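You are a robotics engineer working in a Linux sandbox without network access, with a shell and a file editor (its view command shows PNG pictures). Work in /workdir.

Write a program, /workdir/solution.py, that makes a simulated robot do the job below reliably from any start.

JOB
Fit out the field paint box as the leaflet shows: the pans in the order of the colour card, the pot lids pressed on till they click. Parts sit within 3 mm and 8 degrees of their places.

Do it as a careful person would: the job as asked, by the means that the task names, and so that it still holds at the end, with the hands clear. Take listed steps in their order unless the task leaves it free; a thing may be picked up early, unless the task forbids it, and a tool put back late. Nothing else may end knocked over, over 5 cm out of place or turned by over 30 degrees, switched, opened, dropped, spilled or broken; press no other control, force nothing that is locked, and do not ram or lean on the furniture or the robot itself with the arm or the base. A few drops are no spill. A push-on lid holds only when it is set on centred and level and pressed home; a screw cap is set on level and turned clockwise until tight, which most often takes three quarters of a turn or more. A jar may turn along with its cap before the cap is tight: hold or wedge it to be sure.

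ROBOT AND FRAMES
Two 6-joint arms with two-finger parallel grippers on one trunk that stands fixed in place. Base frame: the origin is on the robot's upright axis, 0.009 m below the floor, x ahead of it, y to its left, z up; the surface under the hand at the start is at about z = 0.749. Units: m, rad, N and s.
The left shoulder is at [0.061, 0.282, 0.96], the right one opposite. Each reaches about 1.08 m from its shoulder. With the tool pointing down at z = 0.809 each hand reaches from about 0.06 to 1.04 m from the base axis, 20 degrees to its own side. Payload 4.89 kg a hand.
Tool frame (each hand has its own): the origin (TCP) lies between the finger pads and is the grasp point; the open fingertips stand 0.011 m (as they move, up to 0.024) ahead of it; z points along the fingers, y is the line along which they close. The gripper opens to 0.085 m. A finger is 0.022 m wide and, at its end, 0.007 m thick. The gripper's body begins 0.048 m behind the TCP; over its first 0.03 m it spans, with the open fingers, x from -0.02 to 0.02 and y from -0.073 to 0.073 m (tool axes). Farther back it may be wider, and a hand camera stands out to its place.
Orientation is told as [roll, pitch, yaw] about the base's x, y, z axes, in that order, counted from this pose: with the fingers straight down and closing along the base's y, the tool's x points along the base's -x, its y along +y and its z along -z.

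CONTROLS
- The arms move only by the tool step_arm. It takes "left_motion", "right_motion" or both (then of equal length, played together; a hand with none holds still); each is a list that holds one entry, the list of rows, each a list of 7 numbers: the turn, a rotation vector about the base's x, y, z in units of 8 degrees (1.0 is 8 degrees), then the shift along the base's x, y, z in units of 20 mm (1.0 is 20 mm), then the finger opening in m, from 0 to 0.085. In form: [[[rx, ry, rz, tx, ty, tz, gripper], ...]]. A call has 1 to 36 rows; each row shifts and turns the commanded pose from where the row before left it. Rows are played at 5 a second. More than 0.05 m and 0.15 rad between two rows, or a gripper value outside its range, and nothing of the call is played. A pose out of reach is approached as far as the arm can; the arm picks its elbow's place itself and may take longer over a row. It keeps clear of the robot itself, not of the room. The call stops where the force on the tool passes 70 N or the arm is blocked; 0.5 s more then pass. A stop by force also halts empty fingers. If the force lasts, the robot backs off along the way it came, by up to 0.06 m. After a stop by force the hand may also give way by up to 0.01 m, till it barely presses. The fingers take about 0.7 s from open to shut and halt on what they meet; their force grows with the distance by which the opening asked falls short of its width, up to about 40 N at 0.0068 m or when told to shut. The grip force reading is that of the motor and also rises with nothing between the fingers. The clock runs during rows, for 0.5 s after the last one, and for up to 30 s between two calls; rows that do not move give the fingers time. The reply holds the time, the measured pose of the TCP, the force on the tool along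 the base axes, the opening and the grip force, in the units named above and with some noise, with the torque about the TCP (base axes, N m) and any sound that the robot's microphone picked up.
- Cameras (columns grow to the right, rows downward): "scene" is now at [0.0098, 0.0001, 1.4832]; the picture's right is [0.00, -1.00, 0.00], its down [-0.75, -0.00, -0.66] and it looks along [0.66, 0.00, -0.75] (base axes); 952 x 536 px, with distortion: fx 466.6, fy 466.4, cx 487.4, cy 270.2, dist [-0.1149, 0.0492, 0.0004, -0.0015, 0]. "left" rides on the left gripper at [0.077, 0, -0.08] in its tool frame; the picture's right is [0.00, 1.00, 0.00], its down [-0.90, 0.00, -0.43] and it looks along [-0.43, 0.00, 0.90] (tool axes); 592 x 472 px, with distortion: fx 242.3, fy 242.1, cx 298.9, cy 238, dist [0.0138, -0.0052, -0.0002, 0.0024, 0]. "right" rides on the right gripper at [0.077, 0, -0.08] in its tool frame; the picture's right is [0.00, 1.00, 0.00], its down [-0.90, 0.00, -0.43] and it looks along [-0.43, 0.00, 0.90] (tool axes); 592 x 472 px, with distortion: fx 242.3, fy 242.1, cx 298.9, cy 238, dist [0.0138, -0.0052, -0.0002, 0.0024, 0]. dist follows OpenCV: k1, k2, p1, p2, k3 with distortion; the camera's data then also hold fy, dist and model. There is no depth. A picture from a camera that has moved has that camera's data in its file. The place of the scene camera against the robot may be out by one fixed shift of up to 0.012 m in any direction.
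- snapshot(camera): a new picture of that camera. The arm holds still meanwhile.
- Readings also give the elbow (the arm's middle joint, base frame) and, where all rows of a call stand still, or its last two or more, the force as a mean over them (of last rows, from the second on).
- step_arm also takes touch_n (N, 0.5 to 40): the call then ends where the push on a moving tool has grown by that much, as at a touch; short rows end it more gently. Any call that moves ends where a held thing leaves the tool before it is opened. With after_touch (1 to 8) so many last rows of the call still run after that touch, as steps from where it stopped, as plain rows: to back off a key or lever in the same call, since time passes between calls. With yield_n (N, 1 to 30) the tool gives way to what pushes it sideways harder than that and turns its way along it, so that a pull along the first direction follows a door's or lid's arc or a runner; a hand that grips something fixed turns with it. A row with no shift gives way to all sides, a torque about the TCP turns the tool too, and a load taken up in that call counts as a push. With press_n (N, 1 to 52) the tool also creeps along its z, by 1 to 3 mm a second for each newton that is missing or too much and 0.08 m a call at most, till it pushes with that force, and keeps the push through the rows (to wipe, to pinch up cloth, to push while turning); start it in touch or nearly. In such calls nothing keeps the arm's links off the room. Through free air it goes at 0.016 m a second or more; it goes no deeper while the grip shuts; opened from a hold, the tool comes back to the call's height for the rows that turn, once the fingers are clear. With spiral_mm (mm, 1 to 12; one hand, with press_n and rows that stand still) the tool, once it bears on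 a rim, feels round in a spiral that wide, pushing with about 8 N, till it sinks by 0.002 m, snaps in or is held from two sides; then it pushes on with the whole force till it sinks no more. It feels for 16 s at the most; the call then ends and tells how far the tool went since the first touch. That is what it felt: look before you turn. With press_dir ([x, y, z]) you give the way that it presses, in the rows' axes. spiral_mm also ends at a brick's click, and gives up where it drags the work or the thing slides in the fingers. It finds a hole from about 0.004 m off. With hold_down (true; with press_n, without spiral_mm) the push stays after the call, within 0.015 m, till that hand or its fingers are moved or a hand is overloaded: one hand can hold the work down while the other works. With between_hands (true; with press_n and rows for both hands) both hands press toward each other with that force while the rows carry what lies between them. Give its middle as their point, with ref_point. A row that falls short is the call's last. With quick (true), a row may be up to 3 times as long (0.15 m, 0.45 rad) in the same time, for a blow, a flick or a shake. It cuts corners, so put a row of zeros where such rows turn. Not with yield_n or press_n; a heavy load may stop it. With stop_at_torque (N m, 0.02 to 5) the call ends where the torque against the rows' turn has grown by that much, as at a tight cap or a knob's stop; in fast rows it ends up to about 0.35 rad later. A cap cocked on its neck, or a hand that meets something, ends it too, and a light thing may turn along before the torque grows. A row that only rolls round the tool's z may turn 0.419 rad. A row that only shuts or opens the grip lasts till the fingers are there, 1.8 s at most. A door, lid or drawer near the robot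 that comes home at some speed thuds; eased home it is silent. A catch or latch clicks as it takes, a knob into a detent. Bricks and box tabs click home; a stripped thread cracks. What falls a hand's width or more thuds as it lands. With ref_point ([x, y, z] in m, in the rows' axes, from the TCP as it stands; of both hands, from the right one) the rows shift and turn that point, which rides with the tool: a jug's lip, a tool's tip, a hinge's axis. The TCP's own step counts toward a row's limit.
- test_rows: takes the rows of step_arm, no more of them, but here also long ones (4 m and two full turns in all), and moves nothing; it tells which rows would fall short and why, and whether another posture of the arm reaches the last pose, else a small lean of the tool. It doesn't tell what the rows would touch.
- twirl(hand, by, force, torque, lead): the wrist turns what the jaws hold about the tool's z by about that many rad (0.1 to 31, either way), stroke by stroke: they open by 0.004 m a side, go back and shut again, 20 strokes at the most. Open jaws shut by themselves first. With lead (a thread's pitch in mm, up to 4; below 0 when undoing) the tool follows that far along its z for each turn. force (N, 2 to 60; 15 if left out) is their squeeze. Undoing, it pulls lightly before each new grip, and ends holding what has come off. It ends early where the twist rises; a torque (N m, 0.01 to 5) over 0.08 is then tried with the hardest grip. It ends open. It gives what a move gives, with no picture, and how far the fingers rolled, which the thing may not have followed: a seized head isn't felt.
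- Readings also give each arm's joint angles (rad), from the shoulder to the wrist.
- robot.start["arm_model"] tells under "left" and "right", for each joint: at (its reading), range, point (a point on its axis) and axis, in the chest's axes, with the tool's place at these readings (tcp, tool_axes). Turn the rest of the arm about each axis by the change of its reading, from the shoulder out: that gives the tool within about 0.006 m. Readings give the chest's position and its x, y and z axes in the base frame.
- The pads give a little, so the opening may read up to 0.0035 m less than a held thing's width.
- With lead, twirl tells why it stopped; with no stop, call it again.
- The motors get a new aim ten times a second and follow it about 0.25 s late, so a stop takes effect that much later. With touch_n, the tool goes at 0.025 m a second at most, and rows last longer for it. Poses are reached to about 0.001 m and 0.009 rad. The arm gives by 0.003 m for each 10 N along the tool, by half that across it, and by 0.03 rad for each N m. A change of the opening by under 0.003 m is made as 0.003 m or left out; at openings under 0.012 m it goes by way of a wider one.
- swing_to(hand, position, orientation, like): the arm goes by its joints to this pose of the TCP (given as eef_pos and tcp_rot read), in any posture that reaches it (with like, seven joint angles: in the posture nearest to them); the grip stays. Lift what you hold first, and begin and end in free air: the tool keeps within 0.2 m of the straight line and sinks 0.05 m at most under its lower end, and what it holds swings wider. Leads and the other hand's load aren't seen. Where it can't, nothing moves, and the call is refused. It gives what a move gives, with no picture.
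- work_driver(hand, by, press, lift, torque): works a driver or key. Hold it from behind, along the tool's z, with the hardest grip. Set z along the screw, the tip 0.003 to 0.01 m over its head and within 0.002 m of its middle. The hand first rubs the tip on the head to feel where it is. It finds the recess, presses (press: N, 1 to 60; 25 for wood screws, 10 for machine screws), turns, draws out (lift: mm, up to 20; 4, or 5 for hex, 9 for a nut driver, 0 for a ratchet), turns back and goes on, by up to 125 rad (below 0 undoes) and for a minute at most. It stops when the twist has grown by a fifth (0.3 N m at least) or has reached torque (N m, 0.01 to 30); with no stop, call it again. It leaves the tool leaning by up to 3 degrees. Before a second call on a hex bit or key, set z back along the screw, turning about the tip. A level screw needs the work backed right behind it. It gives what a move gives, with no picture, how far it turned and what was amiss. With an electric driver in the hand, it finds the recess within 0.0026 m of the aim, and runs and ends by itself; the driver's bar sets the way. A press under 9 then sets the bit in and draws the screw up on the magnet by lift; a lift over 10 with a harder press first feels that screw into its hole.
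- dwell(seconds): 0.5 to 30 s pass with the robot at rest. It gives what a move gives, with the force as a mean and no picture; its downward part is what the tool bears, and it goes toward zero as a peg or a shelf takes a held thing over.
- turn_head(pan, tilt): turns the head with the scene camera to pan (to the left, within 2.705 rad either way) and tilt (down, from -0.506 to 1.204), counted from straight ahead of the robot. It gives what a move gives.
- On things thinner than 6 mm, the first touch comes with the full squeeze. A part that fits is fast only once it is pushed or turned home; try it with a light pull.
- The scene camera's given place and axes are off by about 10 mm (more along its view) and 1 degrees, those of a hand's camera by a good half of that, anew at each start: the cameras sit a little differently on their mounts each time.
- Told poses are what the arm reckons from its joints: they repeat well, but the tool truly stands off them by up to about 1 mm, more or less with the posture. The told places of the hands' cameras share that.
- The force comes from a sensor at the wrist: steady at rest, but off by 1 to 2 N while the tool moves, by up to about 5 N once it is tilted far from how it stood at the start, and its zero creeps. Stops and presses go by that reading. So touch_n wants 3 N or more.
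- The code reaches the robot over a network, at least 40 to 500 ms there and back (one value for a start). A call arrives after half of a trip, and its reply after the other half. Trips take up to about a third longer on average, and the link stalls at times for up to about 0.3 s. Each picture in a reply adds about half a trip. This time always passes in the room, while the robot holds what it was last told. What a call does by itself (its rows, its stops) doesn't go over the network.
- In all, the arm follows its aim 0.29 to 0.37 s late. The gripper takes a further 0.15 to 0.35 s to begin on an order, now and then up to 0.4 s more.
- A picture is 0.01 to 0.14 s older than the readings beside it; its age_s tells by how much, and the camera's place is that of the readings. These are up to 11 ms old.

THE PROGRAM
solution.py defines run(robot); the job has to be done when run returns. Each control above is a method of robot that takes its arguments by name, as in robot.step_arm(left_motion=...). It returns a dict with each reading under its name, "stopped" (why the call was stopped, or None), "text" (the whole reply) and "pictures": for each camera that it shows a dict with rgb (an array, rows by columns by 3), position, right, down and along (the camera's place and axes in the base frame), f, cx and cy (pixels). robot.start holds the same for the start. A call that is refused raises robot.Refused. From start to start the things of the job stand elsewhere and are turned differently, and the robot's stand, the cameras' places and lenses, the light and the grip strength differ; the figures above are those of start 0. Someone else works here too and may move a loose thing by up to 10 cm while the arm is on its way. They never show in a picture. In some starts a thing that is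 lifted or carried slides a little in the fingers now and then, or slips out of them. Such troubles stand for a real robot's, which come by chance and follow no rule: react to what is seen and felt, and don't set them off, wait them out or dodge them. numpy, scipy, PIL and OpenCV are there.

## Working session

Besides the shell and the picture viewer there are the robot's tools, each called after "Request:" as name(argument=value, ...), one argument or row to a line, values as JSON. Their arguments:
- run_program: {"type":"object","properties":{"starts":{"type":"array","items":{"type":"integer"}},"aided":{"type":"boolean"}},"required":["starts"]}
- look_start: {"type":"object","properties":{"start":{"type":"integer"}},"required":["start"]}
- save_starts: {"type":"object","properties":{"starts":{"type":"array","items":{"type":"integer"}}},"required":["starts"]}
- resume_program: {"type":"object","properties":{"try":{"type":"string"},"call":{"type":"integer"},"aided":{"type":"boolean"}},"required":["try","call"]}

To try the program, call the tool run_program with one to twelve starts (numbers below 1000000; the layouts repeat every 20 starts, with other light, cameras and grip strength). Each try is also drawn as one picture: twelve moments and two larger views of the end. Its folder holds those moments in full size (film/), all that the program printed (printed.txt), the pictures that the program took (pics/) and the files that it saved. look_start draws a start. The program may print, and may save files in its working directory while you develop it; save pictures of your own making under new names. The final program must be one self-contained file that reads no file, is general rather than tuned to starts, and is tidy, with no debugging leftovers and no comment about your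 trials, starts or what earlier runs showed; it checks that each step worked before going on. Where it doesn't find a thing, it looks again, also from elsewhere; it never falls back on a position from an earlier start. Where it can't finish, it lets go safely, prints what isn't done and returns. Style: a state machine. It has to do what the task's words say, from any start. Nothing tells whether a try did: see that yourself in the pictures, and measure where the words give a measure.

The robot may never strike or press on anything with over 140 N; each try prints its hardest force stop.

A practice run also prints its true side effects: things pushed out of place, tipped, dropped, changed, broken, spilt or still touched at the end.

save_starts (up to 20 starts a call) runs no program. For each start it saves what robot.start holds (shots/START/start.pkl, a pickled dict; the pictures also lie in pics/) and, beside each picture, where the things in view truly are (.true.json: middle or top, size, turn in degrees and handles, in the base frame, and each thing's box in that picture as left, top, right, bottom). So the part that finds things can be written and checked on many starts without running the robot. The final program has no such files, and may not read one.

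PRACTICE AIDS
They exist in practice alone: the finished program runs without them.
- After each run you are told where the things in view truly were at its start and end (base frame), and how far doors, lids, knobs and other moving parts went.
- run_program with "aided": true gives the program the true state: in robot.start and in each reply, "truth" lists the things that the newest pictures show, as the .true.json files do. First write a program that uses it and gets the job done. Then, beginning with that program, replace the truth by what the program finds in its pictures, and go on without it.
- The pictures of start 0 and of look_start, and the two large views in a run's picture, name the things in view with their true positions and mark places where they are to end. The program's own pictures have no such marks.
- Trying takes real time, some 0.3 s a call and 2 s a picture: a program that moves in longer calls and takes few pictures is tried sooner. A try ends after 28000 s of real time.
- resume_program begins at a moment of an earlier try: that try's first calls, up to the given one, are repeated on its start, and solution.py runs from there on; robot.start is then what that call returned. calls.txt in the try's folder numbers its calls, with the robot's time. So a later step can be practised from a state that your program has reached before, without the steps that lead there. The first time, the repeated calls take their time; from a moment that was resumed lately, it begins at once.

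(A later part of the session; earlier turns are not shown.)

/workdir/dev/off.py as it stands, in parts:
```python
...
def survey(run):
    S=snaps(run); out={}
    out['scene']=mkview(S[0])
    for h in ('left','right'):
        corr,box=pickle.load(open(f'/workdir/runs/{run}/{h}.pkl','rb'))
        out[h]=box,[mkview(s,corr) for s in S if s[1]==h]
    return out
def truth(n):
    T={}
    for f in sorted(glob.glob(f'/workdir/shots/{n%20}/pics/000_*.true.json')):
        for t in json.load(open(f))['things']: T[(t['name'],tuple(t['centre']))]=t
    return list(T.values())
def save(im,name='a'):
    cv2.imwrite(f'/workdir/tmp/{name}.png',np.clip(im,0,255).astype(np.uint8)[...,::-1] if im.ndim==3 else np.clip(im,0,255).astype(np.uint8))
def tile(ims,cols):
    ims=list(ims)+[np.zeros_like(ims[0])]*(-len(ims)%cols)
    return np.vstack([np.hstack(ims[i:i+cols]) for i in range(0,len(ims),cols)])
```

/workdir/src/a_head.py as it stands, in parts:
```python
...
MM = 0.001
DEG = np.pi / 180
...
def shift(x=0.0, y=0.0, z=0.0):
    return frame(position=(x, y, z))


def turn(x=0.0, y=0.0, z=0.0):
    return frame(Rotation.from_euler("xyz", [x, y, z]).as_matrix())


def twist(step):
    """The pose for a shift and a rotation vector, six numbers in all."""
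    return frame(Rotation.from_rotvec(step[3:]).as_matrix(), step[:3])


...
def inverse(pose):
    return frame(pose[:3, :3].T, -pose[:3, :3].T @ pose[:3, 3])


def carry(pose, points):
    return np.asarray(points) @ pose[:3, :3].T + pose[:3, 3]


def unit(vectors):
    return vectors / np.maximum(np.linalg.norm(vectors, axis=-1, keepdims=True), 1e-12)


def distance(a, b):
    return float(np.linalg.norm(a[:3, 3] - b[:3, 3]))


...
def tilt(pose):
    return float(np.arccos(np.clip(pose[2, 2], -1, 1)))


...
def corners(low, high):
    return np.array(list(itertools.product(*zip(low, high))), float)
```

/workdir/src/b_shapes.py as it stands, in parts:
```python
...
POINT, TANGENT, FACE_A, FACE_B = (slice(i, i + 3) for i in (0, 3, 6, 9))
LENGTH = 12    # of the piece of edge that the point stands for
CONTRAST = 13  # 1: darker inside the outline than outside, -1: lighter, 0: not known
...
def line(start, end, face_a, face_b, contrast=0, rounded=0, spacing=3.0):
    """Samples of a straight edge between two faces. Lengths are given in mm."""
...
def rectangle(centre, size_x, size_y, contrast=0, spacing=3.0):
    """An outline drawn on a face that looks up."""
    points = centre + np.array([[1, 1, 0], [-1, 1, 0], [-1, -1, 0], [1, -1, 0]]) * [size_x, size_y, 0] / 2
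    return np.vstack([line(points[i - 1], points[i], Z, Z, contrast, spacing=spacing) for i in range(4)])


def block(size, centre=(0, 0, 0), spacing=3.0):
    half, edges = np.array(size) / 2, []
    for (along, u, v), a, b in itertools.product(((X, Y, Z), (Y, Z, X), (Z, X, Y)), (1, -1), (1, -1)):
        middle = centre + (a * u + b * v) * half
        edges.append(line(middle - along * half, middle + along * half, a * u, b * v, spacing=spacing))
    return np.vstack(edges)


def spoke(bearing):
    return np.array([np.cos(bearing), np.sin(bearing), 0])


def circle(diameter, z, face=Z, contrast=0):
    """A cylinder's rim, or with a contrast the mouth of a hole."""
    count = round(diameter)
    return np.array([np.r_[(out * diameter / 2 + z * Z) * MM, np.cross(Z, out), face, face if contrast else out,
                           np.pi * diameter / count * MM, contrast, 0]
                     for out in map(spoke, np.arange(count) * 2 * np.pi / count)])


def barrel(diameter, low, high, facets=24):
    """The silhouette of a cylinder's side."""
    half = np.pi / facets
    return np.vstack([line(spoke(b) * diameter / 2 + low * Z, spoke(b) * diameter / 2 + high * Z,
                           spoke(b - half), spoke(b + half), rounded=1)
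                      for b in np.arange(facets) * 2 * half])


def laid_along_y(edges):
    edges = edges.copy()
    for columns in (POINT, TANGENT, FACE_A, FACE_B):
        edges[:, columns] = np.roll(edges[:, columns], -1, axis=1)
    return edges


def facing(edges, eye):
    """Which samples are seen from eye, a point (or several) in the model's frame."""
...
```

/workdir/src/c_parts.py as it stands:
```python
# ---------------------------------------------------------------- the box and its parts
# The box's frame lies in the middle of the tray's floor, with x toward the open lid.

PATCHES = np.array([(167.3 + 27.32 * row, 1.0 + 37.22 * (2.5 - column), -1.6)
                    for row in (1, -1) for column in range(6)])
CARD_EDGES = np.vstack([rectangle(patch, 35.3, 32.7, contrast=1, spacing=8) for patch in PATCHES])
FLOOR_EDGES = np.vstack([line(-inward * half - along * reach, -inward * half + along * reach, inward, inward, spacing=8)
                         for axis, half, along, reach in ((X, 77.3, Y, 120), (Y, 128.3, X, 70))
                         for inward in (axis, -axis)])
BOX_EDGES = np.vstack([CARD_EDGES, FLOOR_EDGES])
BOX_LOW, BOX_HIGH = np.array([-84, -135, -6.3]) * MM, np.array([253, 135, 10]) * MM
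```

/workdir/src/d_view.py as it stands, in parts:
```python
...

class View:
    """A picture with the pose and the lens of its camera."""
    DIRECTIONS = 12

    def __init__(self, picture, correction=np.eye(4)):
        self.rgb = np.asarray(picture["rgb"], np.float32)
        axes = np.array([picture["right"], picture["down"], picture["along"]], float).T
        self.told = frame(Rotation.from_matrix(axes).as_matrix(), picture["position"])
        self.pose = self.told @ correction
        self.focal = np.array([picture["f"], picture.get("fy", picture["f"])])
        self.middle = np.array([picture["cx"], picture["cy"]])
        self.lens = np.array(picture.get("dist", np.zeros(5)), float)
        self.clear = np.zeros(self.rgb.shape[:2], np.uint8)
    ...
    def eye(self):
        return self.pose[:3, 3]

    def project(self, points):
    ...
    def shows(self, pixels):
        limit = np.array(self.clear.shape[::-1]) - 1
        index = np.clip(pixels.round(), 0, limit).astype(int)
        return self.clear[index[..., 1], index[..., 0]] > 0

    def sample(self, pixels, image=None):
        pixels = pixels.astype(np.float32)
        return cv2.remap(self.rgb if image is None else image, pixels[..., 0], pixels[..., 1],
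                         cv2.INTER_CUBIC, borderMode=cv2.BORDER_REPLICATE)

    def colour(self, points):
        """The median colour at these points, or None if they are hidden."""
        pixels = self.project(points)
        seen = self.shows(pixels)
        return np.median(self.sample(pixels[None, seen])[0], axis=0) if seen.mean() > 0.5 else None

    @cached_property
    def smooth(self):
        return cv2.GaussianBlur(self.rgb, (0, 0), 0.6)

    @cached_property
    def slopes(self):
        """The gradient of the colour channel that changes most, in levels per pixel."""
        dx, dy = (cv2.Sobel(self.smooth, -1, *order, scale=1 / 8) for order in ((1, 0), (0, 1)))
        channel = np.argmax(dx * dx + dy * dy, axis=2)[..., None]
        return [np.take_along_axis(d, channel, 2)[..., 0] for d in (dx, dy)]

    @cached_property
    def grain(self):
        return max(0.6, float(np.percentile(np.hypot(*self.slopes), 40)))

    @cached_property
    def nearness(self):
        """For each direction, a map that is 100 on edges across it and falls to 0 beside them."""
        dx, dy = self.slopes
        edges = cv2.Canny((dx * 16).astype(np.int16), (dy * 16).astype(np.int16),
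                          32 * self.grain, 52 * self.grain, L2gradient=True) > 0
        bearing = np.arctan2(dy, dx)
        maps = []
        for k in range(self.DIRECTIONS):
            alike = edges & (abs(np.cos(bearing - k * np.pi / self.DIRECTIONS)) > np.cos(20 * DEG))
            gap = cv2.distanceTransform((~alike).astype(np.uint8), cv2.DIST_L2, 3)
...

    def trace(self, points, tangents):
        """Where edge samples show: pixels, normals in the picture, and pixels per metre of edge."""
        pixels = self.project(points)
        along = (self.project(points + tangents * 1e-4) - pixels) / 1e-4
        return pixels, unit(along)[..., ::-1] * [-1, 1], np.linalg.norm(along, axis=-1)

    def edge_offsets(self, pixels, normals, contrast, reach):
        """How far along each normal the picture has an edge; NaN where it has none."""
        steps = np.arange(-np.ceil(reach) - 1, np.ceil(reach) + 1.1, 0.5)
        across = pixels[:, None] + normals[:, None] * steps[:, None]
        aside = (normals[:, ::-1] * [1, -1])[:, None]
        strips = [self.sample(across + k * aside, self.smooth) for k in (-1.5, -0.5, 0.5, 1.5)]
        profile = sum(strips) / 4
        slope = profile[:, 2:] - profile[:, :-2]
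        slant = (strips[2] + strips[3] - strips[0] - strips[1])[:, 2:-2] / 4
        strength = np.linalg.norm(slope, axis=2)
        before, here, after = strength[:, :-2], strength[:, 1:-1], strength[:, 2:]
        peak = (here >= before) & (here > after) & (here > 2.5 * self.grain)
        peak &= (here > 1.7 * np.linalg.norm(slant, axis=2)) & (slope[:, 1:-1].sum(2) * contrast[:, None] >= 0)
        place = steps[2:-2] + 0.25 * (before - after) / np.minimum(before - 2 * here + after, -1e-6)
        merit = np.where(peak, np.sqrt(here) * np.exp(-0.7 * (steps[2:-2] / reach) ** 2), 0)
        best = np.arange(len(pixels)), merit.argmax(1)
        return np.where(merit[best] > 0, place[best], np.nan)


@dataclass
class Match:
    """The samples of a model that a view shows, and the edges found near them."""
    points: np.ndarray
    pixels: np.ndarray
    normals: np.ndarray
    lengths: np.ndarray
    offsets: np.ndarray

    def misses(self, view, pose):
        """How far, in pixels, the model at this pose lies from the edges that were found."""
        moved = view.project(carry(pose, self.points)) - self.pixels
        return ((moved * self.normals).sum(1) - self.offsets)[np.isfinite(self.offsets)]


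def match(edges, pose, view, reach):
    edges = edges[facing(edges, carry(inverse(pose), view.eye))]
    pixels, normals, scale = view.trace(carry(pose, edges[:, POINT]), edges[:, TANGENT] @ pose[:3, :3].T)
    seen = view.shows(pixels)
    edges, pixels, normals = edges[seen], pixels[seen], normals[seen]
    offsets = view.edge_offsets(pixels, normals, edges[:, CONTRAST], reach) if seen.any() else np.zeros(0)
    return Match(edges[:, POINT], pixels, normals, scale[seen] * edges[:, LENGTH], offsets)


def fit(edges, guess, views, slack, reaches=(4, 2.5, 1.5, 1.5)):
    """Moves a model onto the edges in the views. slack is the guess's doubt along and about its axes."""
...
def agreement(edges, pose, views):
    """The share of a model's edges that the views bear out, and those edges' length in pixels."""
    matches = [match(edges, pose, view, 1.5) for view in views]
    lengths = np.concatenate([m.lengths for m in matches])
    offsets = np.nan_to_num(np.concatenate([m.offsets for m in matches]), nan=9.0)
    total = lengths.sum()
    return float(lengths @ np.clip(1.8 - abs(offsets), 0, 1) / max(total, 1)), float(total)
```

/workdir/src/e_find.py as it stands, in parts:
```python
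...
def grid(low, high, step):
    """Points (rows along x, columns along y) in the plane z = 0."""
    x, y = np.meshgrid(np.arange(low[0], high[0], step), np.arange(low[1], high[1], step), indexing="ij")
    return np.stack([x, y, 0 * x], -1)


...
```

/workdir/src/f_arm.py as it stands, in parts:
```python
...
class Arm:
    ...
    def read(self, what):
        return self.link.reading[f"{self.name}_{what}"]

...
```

View /workdir/tmp/a.png

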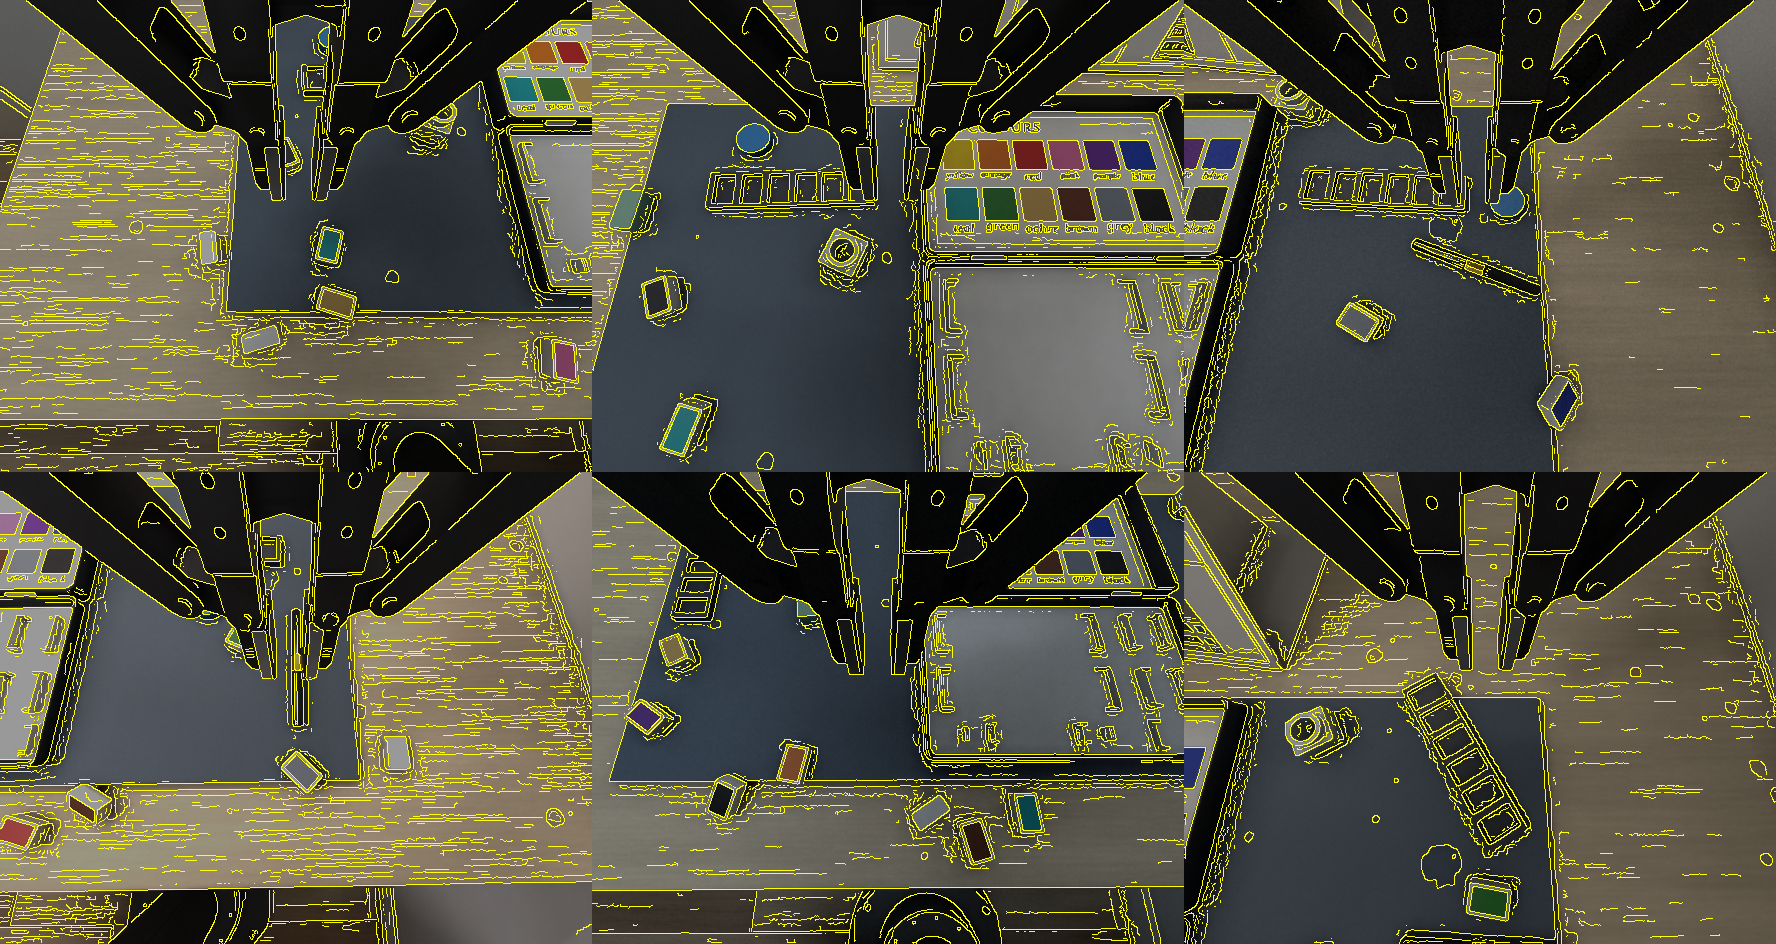

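```bash
cd /workdir && python3 - <<'EOF'
import re
p='src/b_shapes.py'; s=open(p).read()
old=s[s.index('def block('):s.index('def spoke(')]
new='''def block(size, foot=(0, 0), centre=(0, 0, 0), spacing=3.0):
    """A block whose foot may be chamfered, by (width, height)."""
    half, edges = np.array(size) / 2, []
    for out in (X, Y, -X, -Y):
        along = np.cross(Z, out)
        top, knee, sole = ([centre + (out + end * along) * (half - inset) + z * Z for end in (-1, 1)]
                           for inset, z in ((0, half[2]), (0, foot[1] - half[2]), (foot[0], -half[2])))
        edges += [line(*top, Z, out, spacing=spacing), line(top[1], knee[1], out, along, spacing=spacing)]
        slope = unit(out * foot[1] - Z * foot[0]) if any(foot) else out
        edges += [line(*sole, slope, -Z, spacing=spacing), line(*knee, out, slope, rounded=1, spacing=spacing)]
    return np.vstack(edges)


'''
s=s.replace(old,new); open(p,'w').write(s)

p='src/d_view.py'; s=open(p).read()
old=s[s.index('    @cached_property\n    def slopes'):s.index('    def trace(')]
new='''    @cached_property
    def nearness(self):
        """For each direction, a map that is 100 on distinct edges across it and falls off beside them."""
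        dx, dy = (cv2.Sobel(self.smooth, -1, *order, scale=1 / 8) / (self.smooth + self.BLACK)
                  for order in ((1, 0), (0, 1)))
        channel = np.argmax(dx * dx + dy * dy, axis=2)[..., None]
        dx, dy = (np.take_along_axis(d, channel, 2)[..., 0] for d in (dx, dy))
        crests = cv2.Canny((dx * 1000).astype(np.int16), (dy * 1000).astype(np.int16), 15, 15, L2gradient=True)
        strength = 100 * distinctness(np.hypot(dx, dy)) * (crests > 0)
        bearing, maps = np.arctan2(dy, dx), []
        for k in range(self.DIRECTIONS):
            layer = (strength * (abs(np.cos(bearing - k * np.pi / self.DIRECTIONS)) > 0.94)).astype(np.uint8)
            for shape in (cv2.MORPH_CROSS, cv2.MORPH_RECT) * 2:
                layer = np.maximum(layer, cv2.subtract(cv2.dilate(layer, cv2.getStructuringElement(shape, (3, 3))), 22))
            maps.append(layer)
        return np.array(maps)

'''
s=s.replace(old,new).replace('    DIRECTIONS = 12\n','    DIRECTIONS = 12\n    BLACK = 25  # added to brightness in ratios, against the grain in the dark\n')
s=s.replace('class View:','''def distinctness(slope):
    """0 for the relative slope of wood grain or a soft shadow, 1 for that of a thing's edge."""
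    return np.clip((slope - 0.018) / 0.04, 0, 1)


class View:''')
old=s[s.index('    def edge_offsets'):s.index('@dataclass\nclass Match')]
new='''    def edges_beside(self, pixels, normals, contrast, reach):
        """How far along each normal the picture has an edge, and how distinct that is."""
        steps = np.arange(-np.ceil(reach) - 1, np.ceil(reach) + 1.1, 0.5)
        across = pixels[:, None] + normals[:, None] * steps[:, None]
        aside = (normals[:, ::-1] * [1, -1])[:, None]
        strips = [self.sample(across + k * aside, self.smooth) for k in (-1.5, -0.5, 0.5, 1.5)]
        profile = sum(strips) / 4
        slope = profile[:, 2:] - profile[:, :-2]
        slant = (strips[2] + strips[3] - strips[0] - strips[1])[:, 2:-2] / 4
        strength = np.linalg.norm(slope, axis=2)
        before, here, after = strength[:, :-2], strength[:, 1:-1], strength[:, 2:]
        peak = (here >= before) & (here > after) & (here > 1.7 * np.linalg.norm(slant, axis=2))
        peak &= slope[:, 1:-1].sum(2) * contrast[:, None] >= 0
        distinct = peak * distinctness((abs(slope[:, 1:-1]) / (profile[:, 2:-2] + self.BLACK)).max(2))
        place = steps[2:-2] + 0.25 * (before - after) / np.minimum(before - 2 * here + after, -1e-6)
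        merit = distinct * np.sqrt(here) * np.exp(-0.7 * (steps[2:-2] / reach) ** 2)
        best = np.arange(len(pixels)), merit.argmax(1)
        return np.where(merit[best] > 0, place[best], 0), distinct[best]


'''
s=s.replace(old,new)
s=s.replace('''    offsets: np.ndarray

''','''    offsets: np.ndarray
    distinct: np.ndarray

''').replace('[np.isfinite(self.offsets)]','[self.distinct > 0.1]')
s=s.replace('''    offsets = view.edge_offsets(pixels, normals, edges[:, CONTRAST], reach) if seen.any() else np.zeros(0)
    return Match(edges[:, POINT], pixels, normals, scale[seen] * edges[:, LENGTH], offsets)''','''    found = view.edges_beside(pixels, normals, edges[:, CONTRAST], reach) if seen.any() else np.zeros((2, 0))
    return Match(edges[:, POINT], pixels, normals, scale[seen] * edges[:, LENGTH], *found)''')
old=s[s.index('    lengths = np.concatenate([m.lengths'):]
new='''    total = sum(m.lengths.sum() for m in matches)
    borne_out = sum(m.lengths * m.distinct @ np.clip(1.8 - abs(m.offsets), 0, 1) for m in matches)
    return float(borne_out / max(total, 1)), float(total)


'''
s=s.replace(old,new); open(p,'w').write(s)
EOF
cat >> src/c_parts.py <<'EOF'
MAT_ON_BOX = shift(80 * MM, 0, BOX_LOW[2])
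MAT_SIZE = np.array([360, 820, 9]) * MM


class Kind:
    """What one kind of part is like. Its frame lies in its middle, and the fingers close along its x."""

    def __init__(self, name, size, edges, skin, colour, period=180, rests=((0, 0),)):
        self.name, self.size, self.edges = name, np.array(size) * MM, np.vstack(edges)
        self.skin, self.colour = np.array(skin) * MM, colour
        self.period = period * DEG
        self.rests = [turn(x * DEG, y * DEG) for x, y in rests]
        self.corners = corners(-self.size / 2, self.size / 2)

    def depth(self, pose):
        """How far the part reaches below its middle."""
        return -float((self.edges[:, POINT] @ pose[2, :3]).min())

    def upper_edges(self, pose):
        """The edges that stand clear of the shadow on the ground."""
        rise = self.edges[:, POINT] @ pose[2, :3]
        return self.edges if self is BRUSH else self.edges[rise > min(0, self.size[2] - self.depth(pose) - 2 * MM)]


def ring(diameter, z):
    return [spoke(bearing) * diameter / 2 + z * Z for bearing in np.arange(12) * np.pi / 6]


ANY_FACE = ((0, 0), (90, 0), (-90, 0), (180, 0), (0, 90), (0, -90))
POCKETS = [np.array([0, 26 * (2.5 - i), 4]) for i in range(6)]
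RAIL = Kind("rail", (37, 160, 8),
            [block((37, 160, 8), spacing=5)] + [rectangle(pocket, 31.1, 20.1, 1, 5) for pocket in POCKETS],
            [(x, y, 4) for x in (-8, 8) for y in range(-52, 53, 26)], (0.33, 0.33, 0.35))
PAN = Kind("pan", (30, 19, 14), [block((30, 19, 14), (1.2, 3.5)), rectangle((0, 0, 7), 27.3, 16.2, 1)],
           ring(9, 7), None, rests=ANY_FACE)
POT = Kind("pot", (32, 32, 28),
           [block((32, 32, 21), (1.2, 3), (0, 0, -3.5)), circle(27, 14), circle(20.5, 14, contrast=1)],
           ring(23.7, 14), (0.8, 0.8, 0.8), period=90)
LID = Kind("lid", (33, 33, 11), [circle(33, 5.5), circle(33, -5.5, -Z), barrel(33, -5, 5)],
           ring(20, 5.5), (0.25, 0.55, 0.9), period=1)
BRUSH = Kind("brush", (11, 122, 11),
             [laid_along_y(edges) for end in (1, -1) for edges in
              (barrel(10.8, end * 10, end * 58, 12), circle(9, end * 61, end * Z), circle(11, end * 8, end * Z))],
             [(0, y, 0) for y in (-2, -1, 0, 1, 2)], (0.7, 0.55, 0.15))
ERASER = Kind("eraser", (38, 20, 14), [block((38, 19.8, 14), (1.2, 3))], ring(10, 3), (0.6, 0.8, 0.7),
              rests=((0, 0), (90, 0)))
KINDS = (RAIL, BRUSH, POT, LID, ERASER, PAN)


EOF
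cat > src/e_search.py <<'EOF'
# ---------------------------------------------------------------- finding the parts

TILE = 30 * MM


@dataclass(eq=False)
class Part:
    kind: Kind
    pose: np.ndarray
    share: float = 1.0
    colour: np.ndarray = None

    @property
    def place(self):
        return self.pose[:3, 3]

    @property
    def body(self):
        return carry(self.pose, self.kind.corners)


def best_views(views, place, count=3):
    """The nearest views that show a place and what is just around it."""
    around = place + np.array(ring(36, 0)) * MM
    showing = [view for view in views if view.shows(view.project(around)).mean() > 0.7]
    return sorted(showing, key=lambda view: np.linalg.norm(view.eye - place))[:count]


def busy(view, place):
    """Whether edges meet near a place, as they do on every part."""
    pixels = view.project(place + grid((-TILE, -TILE), (TILE, TILE), 2 * MM).reshape(-1, 3))
    column, row = pixels[view.shows(pixels)].round().astype(int).T
    counts = (view.nearness[:, row, column] > 50).sum(1)
    return max(np.minimum(counts, np.roll(counts, k)).max() for k in (4, 5, 6)) > 8


def stances(kind, leans):
    """The ways in which a kind of part may lie, each with some samples of its upper edges."""
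    step = min(10 * DEG, 9 * MM / kind.size.max())
    poses, samples = [], []
    for rest in kind.rests:
        edges = kind.upper_edges(rest)
        edges = edges[facing(edges, rest[2, :3] + 0.01)]
        for lean, yaw in itertools.product(leans, np.arange(0, kind.period, step)):
            pose = lean @ turn(z=yaw) @ rest
            poses.append(shift(z=kind.depth(pose)) @ pose)
            samples.append(edges[np.linspace(0, len(edges) - 1, 80 if kind is RAIL else 36).round().astype(int)])
    return np.array(poses), np.array(samples)


def search_tile(kind, ground, leans, views):
    """The pose that suits the views best for each rest of a part on the tile around ground, with its score."""
    poses, samples = stances(kind, leans)
    points = samples[..., POINT] @ poses[:, :3, :3].transpose(0, 2, 1) + poses[:, None, :3, 3] + ground
    tangents = samples[..., TANGENT] @ poses[:, :3, :3].transpose(0, 2, 1)
    shifts = grid((-14, -14), (15, 15), 2).reshape(-1, 3) * MM
    scores = np.zeros((len(poses), len(shifts)))
    for view in views:
        rows, columns = view.clear.shape
        pixels, normals, _ = view.trace(points, tangents)
        layer = (np.arctan2(normals[..., 1], normals[..., 0]) / np.pi * View.DIRECTIONS).round().astype(int)
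        index = pixels.round().astype(int) @ [1, columns] + layer % View.DIRECTIONS * rows * columns
        slide = (view.project(ground + shifts + 0.01 * Z) - view.project(ground + 0.01 * Z)).round().astype(int)
        near = view.nearness.take(index[..., None] + slide @ [1, columns], mode="clip")
        near[~view.shows(pixels)] = 40
        scores += near.sum(1, dtype=np.uint16) / (100 * len(views) * index.shape[1])
    for group, group_scores in zip(np.split(poses, len(kind.rests)), np.split(scores, len(kind.rests))):
        i, j = np.unravel_index(group_scores.argmax(), group_scores.shape)
        yield group_scores[i, j], shift(*ground + shifts[j]) @ group[i]


def refit(kind, guess, views, slack=(4 * MM,) * 3 + (10 * DEG,) * 3, reaches=(4, 2.5, 1.5, 1.5)):
    edges = kind.upper_edges(guess)
    pose = fit(edges, guess, views, slack, reaches)
    return Part(kind, pose, agreement(edges, pose, views)[0])


EOF
cat > dev/t6.py <<'EOF'
from off import *
def work(n):
  S=survey(f'009_start{n}'); T=truth(n); res=[]
  for h,side in (('left',1),('right',-1)):
    box,V=S[h]; mat=box@MAT_ON_BOX; t0=time.time(); cands=[]; nt=0
    for p in grid((-.245,-.015),(.2,.47),TILE).reshape(-1,3)*[1,side,1]:
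        g=carry(mat,p); b=carry(inverse(box),g)
        if (b[:2]>BOX_LOW[:2]).all() and (b[:2]<BOX_HIGH[:2]).all(): continue
        vs=best_views(V,g+.01*Z)
        if not vs: print('unseen',p); continue
        if not all(busy(v,g+.01*Z) for v in vs[:2]): continue
        nt+=1
        e=abs(p[:2])-MAT_SIZE[:2]/2
        opts=[]
        if e.max()<.016: opts.append((0,[np.eye(4)],0))
        if e.max()>-.008: opts.append((-.009,[np.eye(4)],0))
        for k in (0,1):
            if -.016<e[k]<.025 and e[1-k]<.016: opts.append((-.009,[twist(np.r_[0,0,0,np.cross(Z,mat[:3,k]*np.sign(p[k]))*a*DEG]) for a in (20,36)],1))
        for kind in KINDS:
            c=[x for dz,leans,l in opts if not(l and kind in (RAIL,BRUSH)) for x in search_tile(kind,g+dz*Z,leans,vs)]
            c.sort(key=lambda a:-a[0])
            cands+=[(s,kind,P) for s,P in c[:3] if s>0.45]
    t1=time.time(); parts=[]
    for s,kind,P in cands:
        vs=best_views(V,P[:3,3],4)
        if not vs: continue
        q=refit(kind,P,vs); q.s=s; q.n=len(vs); q.colour=vs[0].colour(carry(q.pose,kind.skin)); parts.append(q)
    print(n,h,nt,len(cands),round(t1-t0,1),round(time.time()-t1,1))
    parts.sort(key=lambda q:-q.share); keep=[]
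    for q in parts:
        if any(k.kind is q.kind and distance(k.pose,q.pose)<.015 for k in keep): continue
        keep.append(q)
        if q.share<.55: break
        t=min(T,key=lambda t:np.linalg.norm(t['centre']-q.place)); d=np.linalg.norm(t['centre']-q.place)
        print(f'{q.kind.name:7s}{q.share:.2f} {q.s:.2f} {q.n}',(carry(inverse(box),q.place)*1000).round(),round(tilt(q.pose)/DEG),q.colour.round() if q.colour is not None else None,(t['name'][:10],t['tilt'],round(d*1000,1)) if d<.03 else '')
for n in sys.argv[1:]: work(int(n))
EOF
cd dev; time python3 t6.py 11
```

```text
11 left 116 273 5.0 2.9
pan    0.99 0.83 2 [-93. 313.   1.] 0 [169. 138.  81.] ('beige wate', 0, np.float64(0.6))
lid    0.98 0.93 4 [208. 304.  -1.] 2 [ 75. 134. 191.] 
pan    0.97 0.81 4 [-43. 318.   1.] 0 [ 41. 140. 147.] ('teal water', 0, np.float64(0.8))
pan    0.96 0.83 2 [-121.  377.   -6.] 94 [211. 212. 212.] ('orange wat', 90, np.float64(1.4))
pan    0.96 0.77 4 [ 51. 358.   1.] 177 [37. 38. 40.] ('black wate', 0, np.float64(0.7))
pan    0.95 0.73 2 [-44. 427.  -5.] 90 [255. 255. 255.] ('purple wat', 90, np.float64(1.1))
pot    0.94 0.52 4 [ 88. 205.   8.] 0 [210. 217. 219.] ('water pot', 0, np.float64(1.4))
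pan    0.94 0.79 4 [-138.  126.   -8.] 177 [171.  84. 125.] ('pink water', 0, np.float64(0.9))
rail   0.92 0.71 4 [154. 260.  -2.] 0 [100. 105. 114.] ('pan rail', 0, np.float64(0.6))
eraser 0.91 0.82 4 [129. 405.   1.] 2 [162. 209. 188.] 
eraser 0.80 0.68 2 [-93. 315.  -7.] 3 [168. 138.  82.] ('beige wate', 0, np.float64(7.4))
eraser 0.77 0.60 2 [-122.  373.   -8.] 99 [215. 216. 216.] ('orange wat', 90, np.float64(3.3))
rail   0.76 0.61 4 [154. 286.  -2.] 0 [67. 71. 78.] ('pan rail', 0, np.float64(26.3))
rail   0.76 0.62 4 [155. 234.  -2.] 0 [ 99. 103. 112.] ('pan rail', 0, np.float64(25.6))
eraser 0.74 0.62 4 [153. 299.  -5.] 1 [56. 61. 67.] 
pan    0.71 0.58 4 [154. 247.  -2.] 159 [100. 105. 114.] ('pan rail', 0, np.float64(12.3))
eraser 0.70 0.58 4 [-39. 316.   2.] 3 [ 42. 136. 142.] ('teal water', 0, np.float64(4.4))
pan    0.67 0.56 4 [156. 195.  -2.] 160 [65. 69. 76.] 
eraser 0.67 0.56 2 [-39. 428.  -3.] 95 [241. 243. 244.] ('purple wat', 90, np.float64(6.3))
eraser 0.67 0.58 4 [-142.  127.   -7.] 2 [172.  85. 126.] ('pink water', 0, np.float64(4.7))
brush  0.66 0.55 4 [ 30. 134.   2.] 10 [18. 21. 24.] 
eraser 0.65 0.64 2 [-95. 303.   9.] 93 [169. 138.  79.] ('beige wate', 0, np.float64(13.5))
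eraser 0.65 0.57 4 [ 48. 357.   2.] 9 [36. 37. 40.] ('black wate', 0, np.float64(4.1))
rail   0.65 0.49 4 [153. 312.  -2.] 1 [67. 71. 78.] 
pan    0.65 0.61 4 [155. 221.  -2.] 166 [86. 91. 97.] 
brush  0.64 0.58 4 [ 15. 123.  -1.] 4 [149. 150. 148.] 
rail   0.64 0.53 4 [156. 208.  -2.] 1 [81. 85. 93.] 
brush  0.62 0.46 4 [-39. 134.   2.] 6 [31. 34. 37.] 
brush  0.60 0.46 4 [ 92. 134.   1.] 2 [27. 32. 38.] 
eraser 0.60 0.55 4 [153. 324.  -4.] 5 [60. 64. 70.] 
pan    0.59 0.50 4 [146. 320.  -4.] 175 [55. 60. 66.] 
eraser 0.58 0.51 3 [-40. 413.  -5.] 87 [125. 119. 107.] ('purple wat', 90, np.float64(15.1))
eraser 0.57 0.57 4 [ 62. 123.   4.] 80 [126. 126. 125.] 
eraser 0.56 0.58 4 [105. 132.   3.] 109 [52. 52. 53.] 
eraser 0.56 0.53 4 [-17. 125.   2.] 103 [133. 133. 132.] 
pan    0.56 0.47 4 [ 92. 214.   6.] 85 [211. 217. 220.] ('water pot', 0, np.float64(10.8))
eraser 0.55 0.46 3 [168. 399. -10.] 48 [ 90. 104. 119.] 
11 right 131 361 5.5 3.6
lid    1.00 0.63 3 [  60. -301.   -2.] 2 [ 68. 127. 187.] 
pan    0.99 0.61 2 [-142. -212.   -8.] 0 [173.  35.  35.] ('red waterc', 0, np.float64(0.9))
pan    0.99 0.83 4 [ -54. -300.    1.] 0 [102. 107. 119.] ('grey water', 0, np.float64(1.0))
pan    0.99 0.81 4 [  12. -300.    1.] 0 [ 57. 114.  64.] ('green wate', 0, np.float64(0.6))
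pan    0.98 0.83 2 [-147. -264.   -8.] 0 [ 49.  63. 140.] ('blue water', 0, np.float64(0.7))
pan    0.98 0.45 3 [-148. -152.   -9.] 1 [98. 62. 51.] ('brown wate', 0, np.float64(0.9))
rail   0.94 0.77 3 [ 206. -283.   -2.] 1 [ 91.  94. 101.] ('pan rail', 0, np.float64(0.6))
pan    0.94 0.74 4 [  31. -407.   -0.] 174 [183. 156.  22.] ('yellow wat', 0, np.float64(1.6))
pot    0.93 0.67 4 [ 107. -241.    8.] 0 [211. 214. 222.] ('water pot', 0, np.float64(0.3))
brush  0.90 0.73 4 [  10. -356.   -1.] 3 [94. 70. 14.] 
eraser 0.85 0.59 4 [ -58. -301.    1.] 10 [102. 108. 120.] ('grey water', 0, np.float64(3.2))
eraser 0.77 0.62 3 [ 210. -296.   -5.] 2 [80. 82. 90.] ('pan rail', 0, np.float64(13.5))
rail   0.77 0.68 3 [ 194. -260.   -2.] 1 [58. 61. 68.] ('pan rail', 0, np.float64(25.6))
rail   0.76 0.67 3 [ 218. -306.   -2.] 1 [84. 87. 94.] ('pan rail', 0, np.float64(26.2))
pan    0.73 0.70 3 [ 223. -318.   -4.] 172 [78. 79. 86.] 
eraser 0.71 0.60 3 [-143. -152.  -10.] 6 [100.  64.  55.] ('brown wate', 0, np.float64(5.4))
eraser 0.71 0.59 4 [  17. -300.    1.] 2 [ 57. 115.  64.] ('green wate', 0, np.float64(5.7))
eraser 0.70 0.57 2 [-139. -212.  -10.] 8 [174.  40.  39.] ('red waterc', 0, np.float64(4.7))
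pan    0.70 0.63 4 [ 176. -225.   -2.] 163 [49. 52. 59.] 
eraser 0.69 0.69 3 [ 242. -349.  -11.] 1 [73. 74. 80.] 
brush  0.69 0.64 4 [  88. -134.    1.] 19 [31. 37. 45.] 
eraser 0.69 0.55 4 [  31. -401.    1.] 4 [183. 156.  22.] ('yellow wat', 0, np.float64(3.9))
brush  0.68 0.52 4 [  27. -356.   -1.] 12 [19. 20. 22.] 
pan    0.68 0.67 3 [ 212. -294.   -1.] 171 [82. 84. 91.] ('pan rail', 0, np.float64(12.5))
eraser 0.67 0.56 3 [ 231. -338.   -3.] 12 [71. 73. 79.] 
pan    0.66 0.69 3 [ 188. -248.   -2.] 171 [50. 54. 60.] 
eraser 0.66 0.64 2 [-143. -265.  -10.] 17 [ 50.  64. 141.] ('blue water', 0, np.float64(4.9))
pan    0.65 0.69 3 [ 232. -334.    2.] 85 [77. 79. 86.] 
rail   0.64 0.53 3 [ 230. -329.   -2.] 1 [84. 87. 94.] 
pan    0.63 0.48 4 [ -11. -124.    3.] 93 [23. 25. 30.] 
eraser 0.63 0.45 3 [  52. -345.    1.] 8 [62. 71. 84.] 
brush  0.63 0.63 4 [  17. -134.    1.] 5 [35. 36. 39.] 
eraser 0.63 0.55 4 [ 175. -231.   -1.] 19 [42. 44. 51.] 
brush  0.62 0.53 3 [-94. -95.  -9.] 3 [61. 69. 82.] 
pan    0.62 0.48 4 [ -61. -129.   -1.] 164 [38. 41. 47.] 
eraser 0.61 0.60 3 [ 191. -254.    5.] 77 [46. 49. 55.] 
eraser 0.61 0.48 2 [ -92. -156.   -6.] 86 [ 83.  95. 112.] 
pan    0.61 0.71 3 [ 200. -272.   -1.] 170 [85. 88. 96.] ('pan rail', 0, np.float64(13.2))
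eraser 0.60 0.53 4 [ -18. -123.    4.] 102 [163. 165. 170.] 
brush  0.60 0.61 4 [  -0. -136.    0.] 2 [22. 23. 26.] 
eraser 0.60 0.50 4 [  62. -126.    2.] 90 [192. 192. 197.] 
brush  0.60 0.60 4 [  35. -134.    1.] 3 [19. 21. 26.] 
brush  0.60 0.55 3 [-90.  14.  -8.] 30 [20. 20. 21.] 
brush  0.60 0.60 4 [ 152. -135.    1.] 21 [40. 39. 40.] 
brush  0.58 0.55 4 [ -39. -137.   -1.] 5 [28. 32. 36.] 
eraser 0.58 0.50 4 [ -45. -137.    2.] 98 [32. 38. 44.] 
lid    0.58 0.53 3 [ 236. -340.   -4.] 4 [69. 71. 76.] 
lid    0.58 0.54 3 [ 200. -272.   -4.] 2 [79. 83. 90.] ('pan rail', 0, np.float64(12.5))
rail   0.57 0.56 4 [ 183. -237.   -2.] 1 [59. 61. 69.] 
pan    0.57 0.58 2 [ -91. -125.    9.] 92 [49. 54. 59.] 
brush  0.57 0.51 4 [ 214. -141.   -5.] 1 [41. 45. 53.] 
lid    0.57 0.58 3 [ 224. -318.   -4.] 1 [73. 74. 81.] 
eraser 0.57 0.51 3 [ 230. -137.    5.] 98 [37. 42. 50.] 
lid    0.56 0.54 3 [ 212. -295.   -4.] 2 [75. 76. 83.] ('pan rail', 0, np.float64(13.5))
brush  0.56 0.60 4 [ 196. -134.   -1.] 7 [34. 36. 40.] 
real	0m17.552s
user	0m17.530s
sys	0m0.160s
```

```bash
cd /workdir/dev && cat > t7.py <<'EOF'
from off import *
S=survey('009_start11'); ims=[]
for h,kind,c in (('right',PAN,(-148,-152,-15.3)),('left',POT,(88,205,-6.3)),('right',LID,(60,-301,-6.3))):
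    box,V=S[h]; g=carry(box,np.array(c)*MM)
    for off in ([0,0,0],[.012,.012,0],[-.012,.012,0]):
        vs=best_views(V,g+off+.01*Z)
        print(kind.name,[V.index(v) for v in vs],[busy(v,g+off+.01*Z) for v in vs],[round(next(search_tile(kind,g+off,[np.eye(4)],[v]))[0],2) for v in vs],round(next(search_tile(kind,g+off,[np.eye(4)],vs))[0],2))
    for v in (vs*2)[:3]:
        u=tuple(v.project(g+.01*Z).round())
        ims.append(np.vstack([cv2.resize(cv2.getRectSubPix(im,(64,64),u),None,fx=3,fy=3,interpolation=cv2.INTER_NEAREST) for im in (v.rgb.astype(np.uint8),np.dstack([v.nearness.max(0)]*3))]))
save(tile(ims,9))
EOF
time python3 t7.py
```

```text
pan [5, 10, 3] [np.True_, np.True_, np.True_] [np.float64(0.86), np.float64(0.9), np.float64(0.85)] 0.87
pan [5, 3, 10] [np.True_, np.True_, np.True_] [np.float64(0.8), np.float64(0.85), np.float64(0.85)] 0.83
pan [5, 10, 3] [np.True_, np.True_, np.True_] [np.float64(0.81), np.float64(0.86), np.float64(0.79)] 0.79
pot [6, 7, 9] [np.True_, np.True_, np.True_] [np.float64(0.87), np.float64(0.74), np.float64(0.85)] 0.82
pot [6, 7, 9] [np.True_, np.True_, np.True_] [np.float64(0.83), np.float64(0.69), np.float64(0.8)] 0.77
pot [6, 9, 1] [np.True_, np.True_, np.True_] [np.float64(0.78), np.float64(0.83), np.float64(0.76)] 0.76
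lid [9, 6] [np.True_, np.True_] [np.float64(0.9), np.float64(0.88)] 0.89
lid [9, 6, 0] [np.True_, np.True_, np.True_] [np.float64(0.84), np.float64(0.78), np.float64(0.64)] 0.73
lid [9, 6, 4] [np.True_, np.True_, np.True_] [np.float64(0.94), np.float64(0.91), np.float64(0.89)] 0.91
real	0m1.208s
user	0m1.278s
sys	0m0.101s
```

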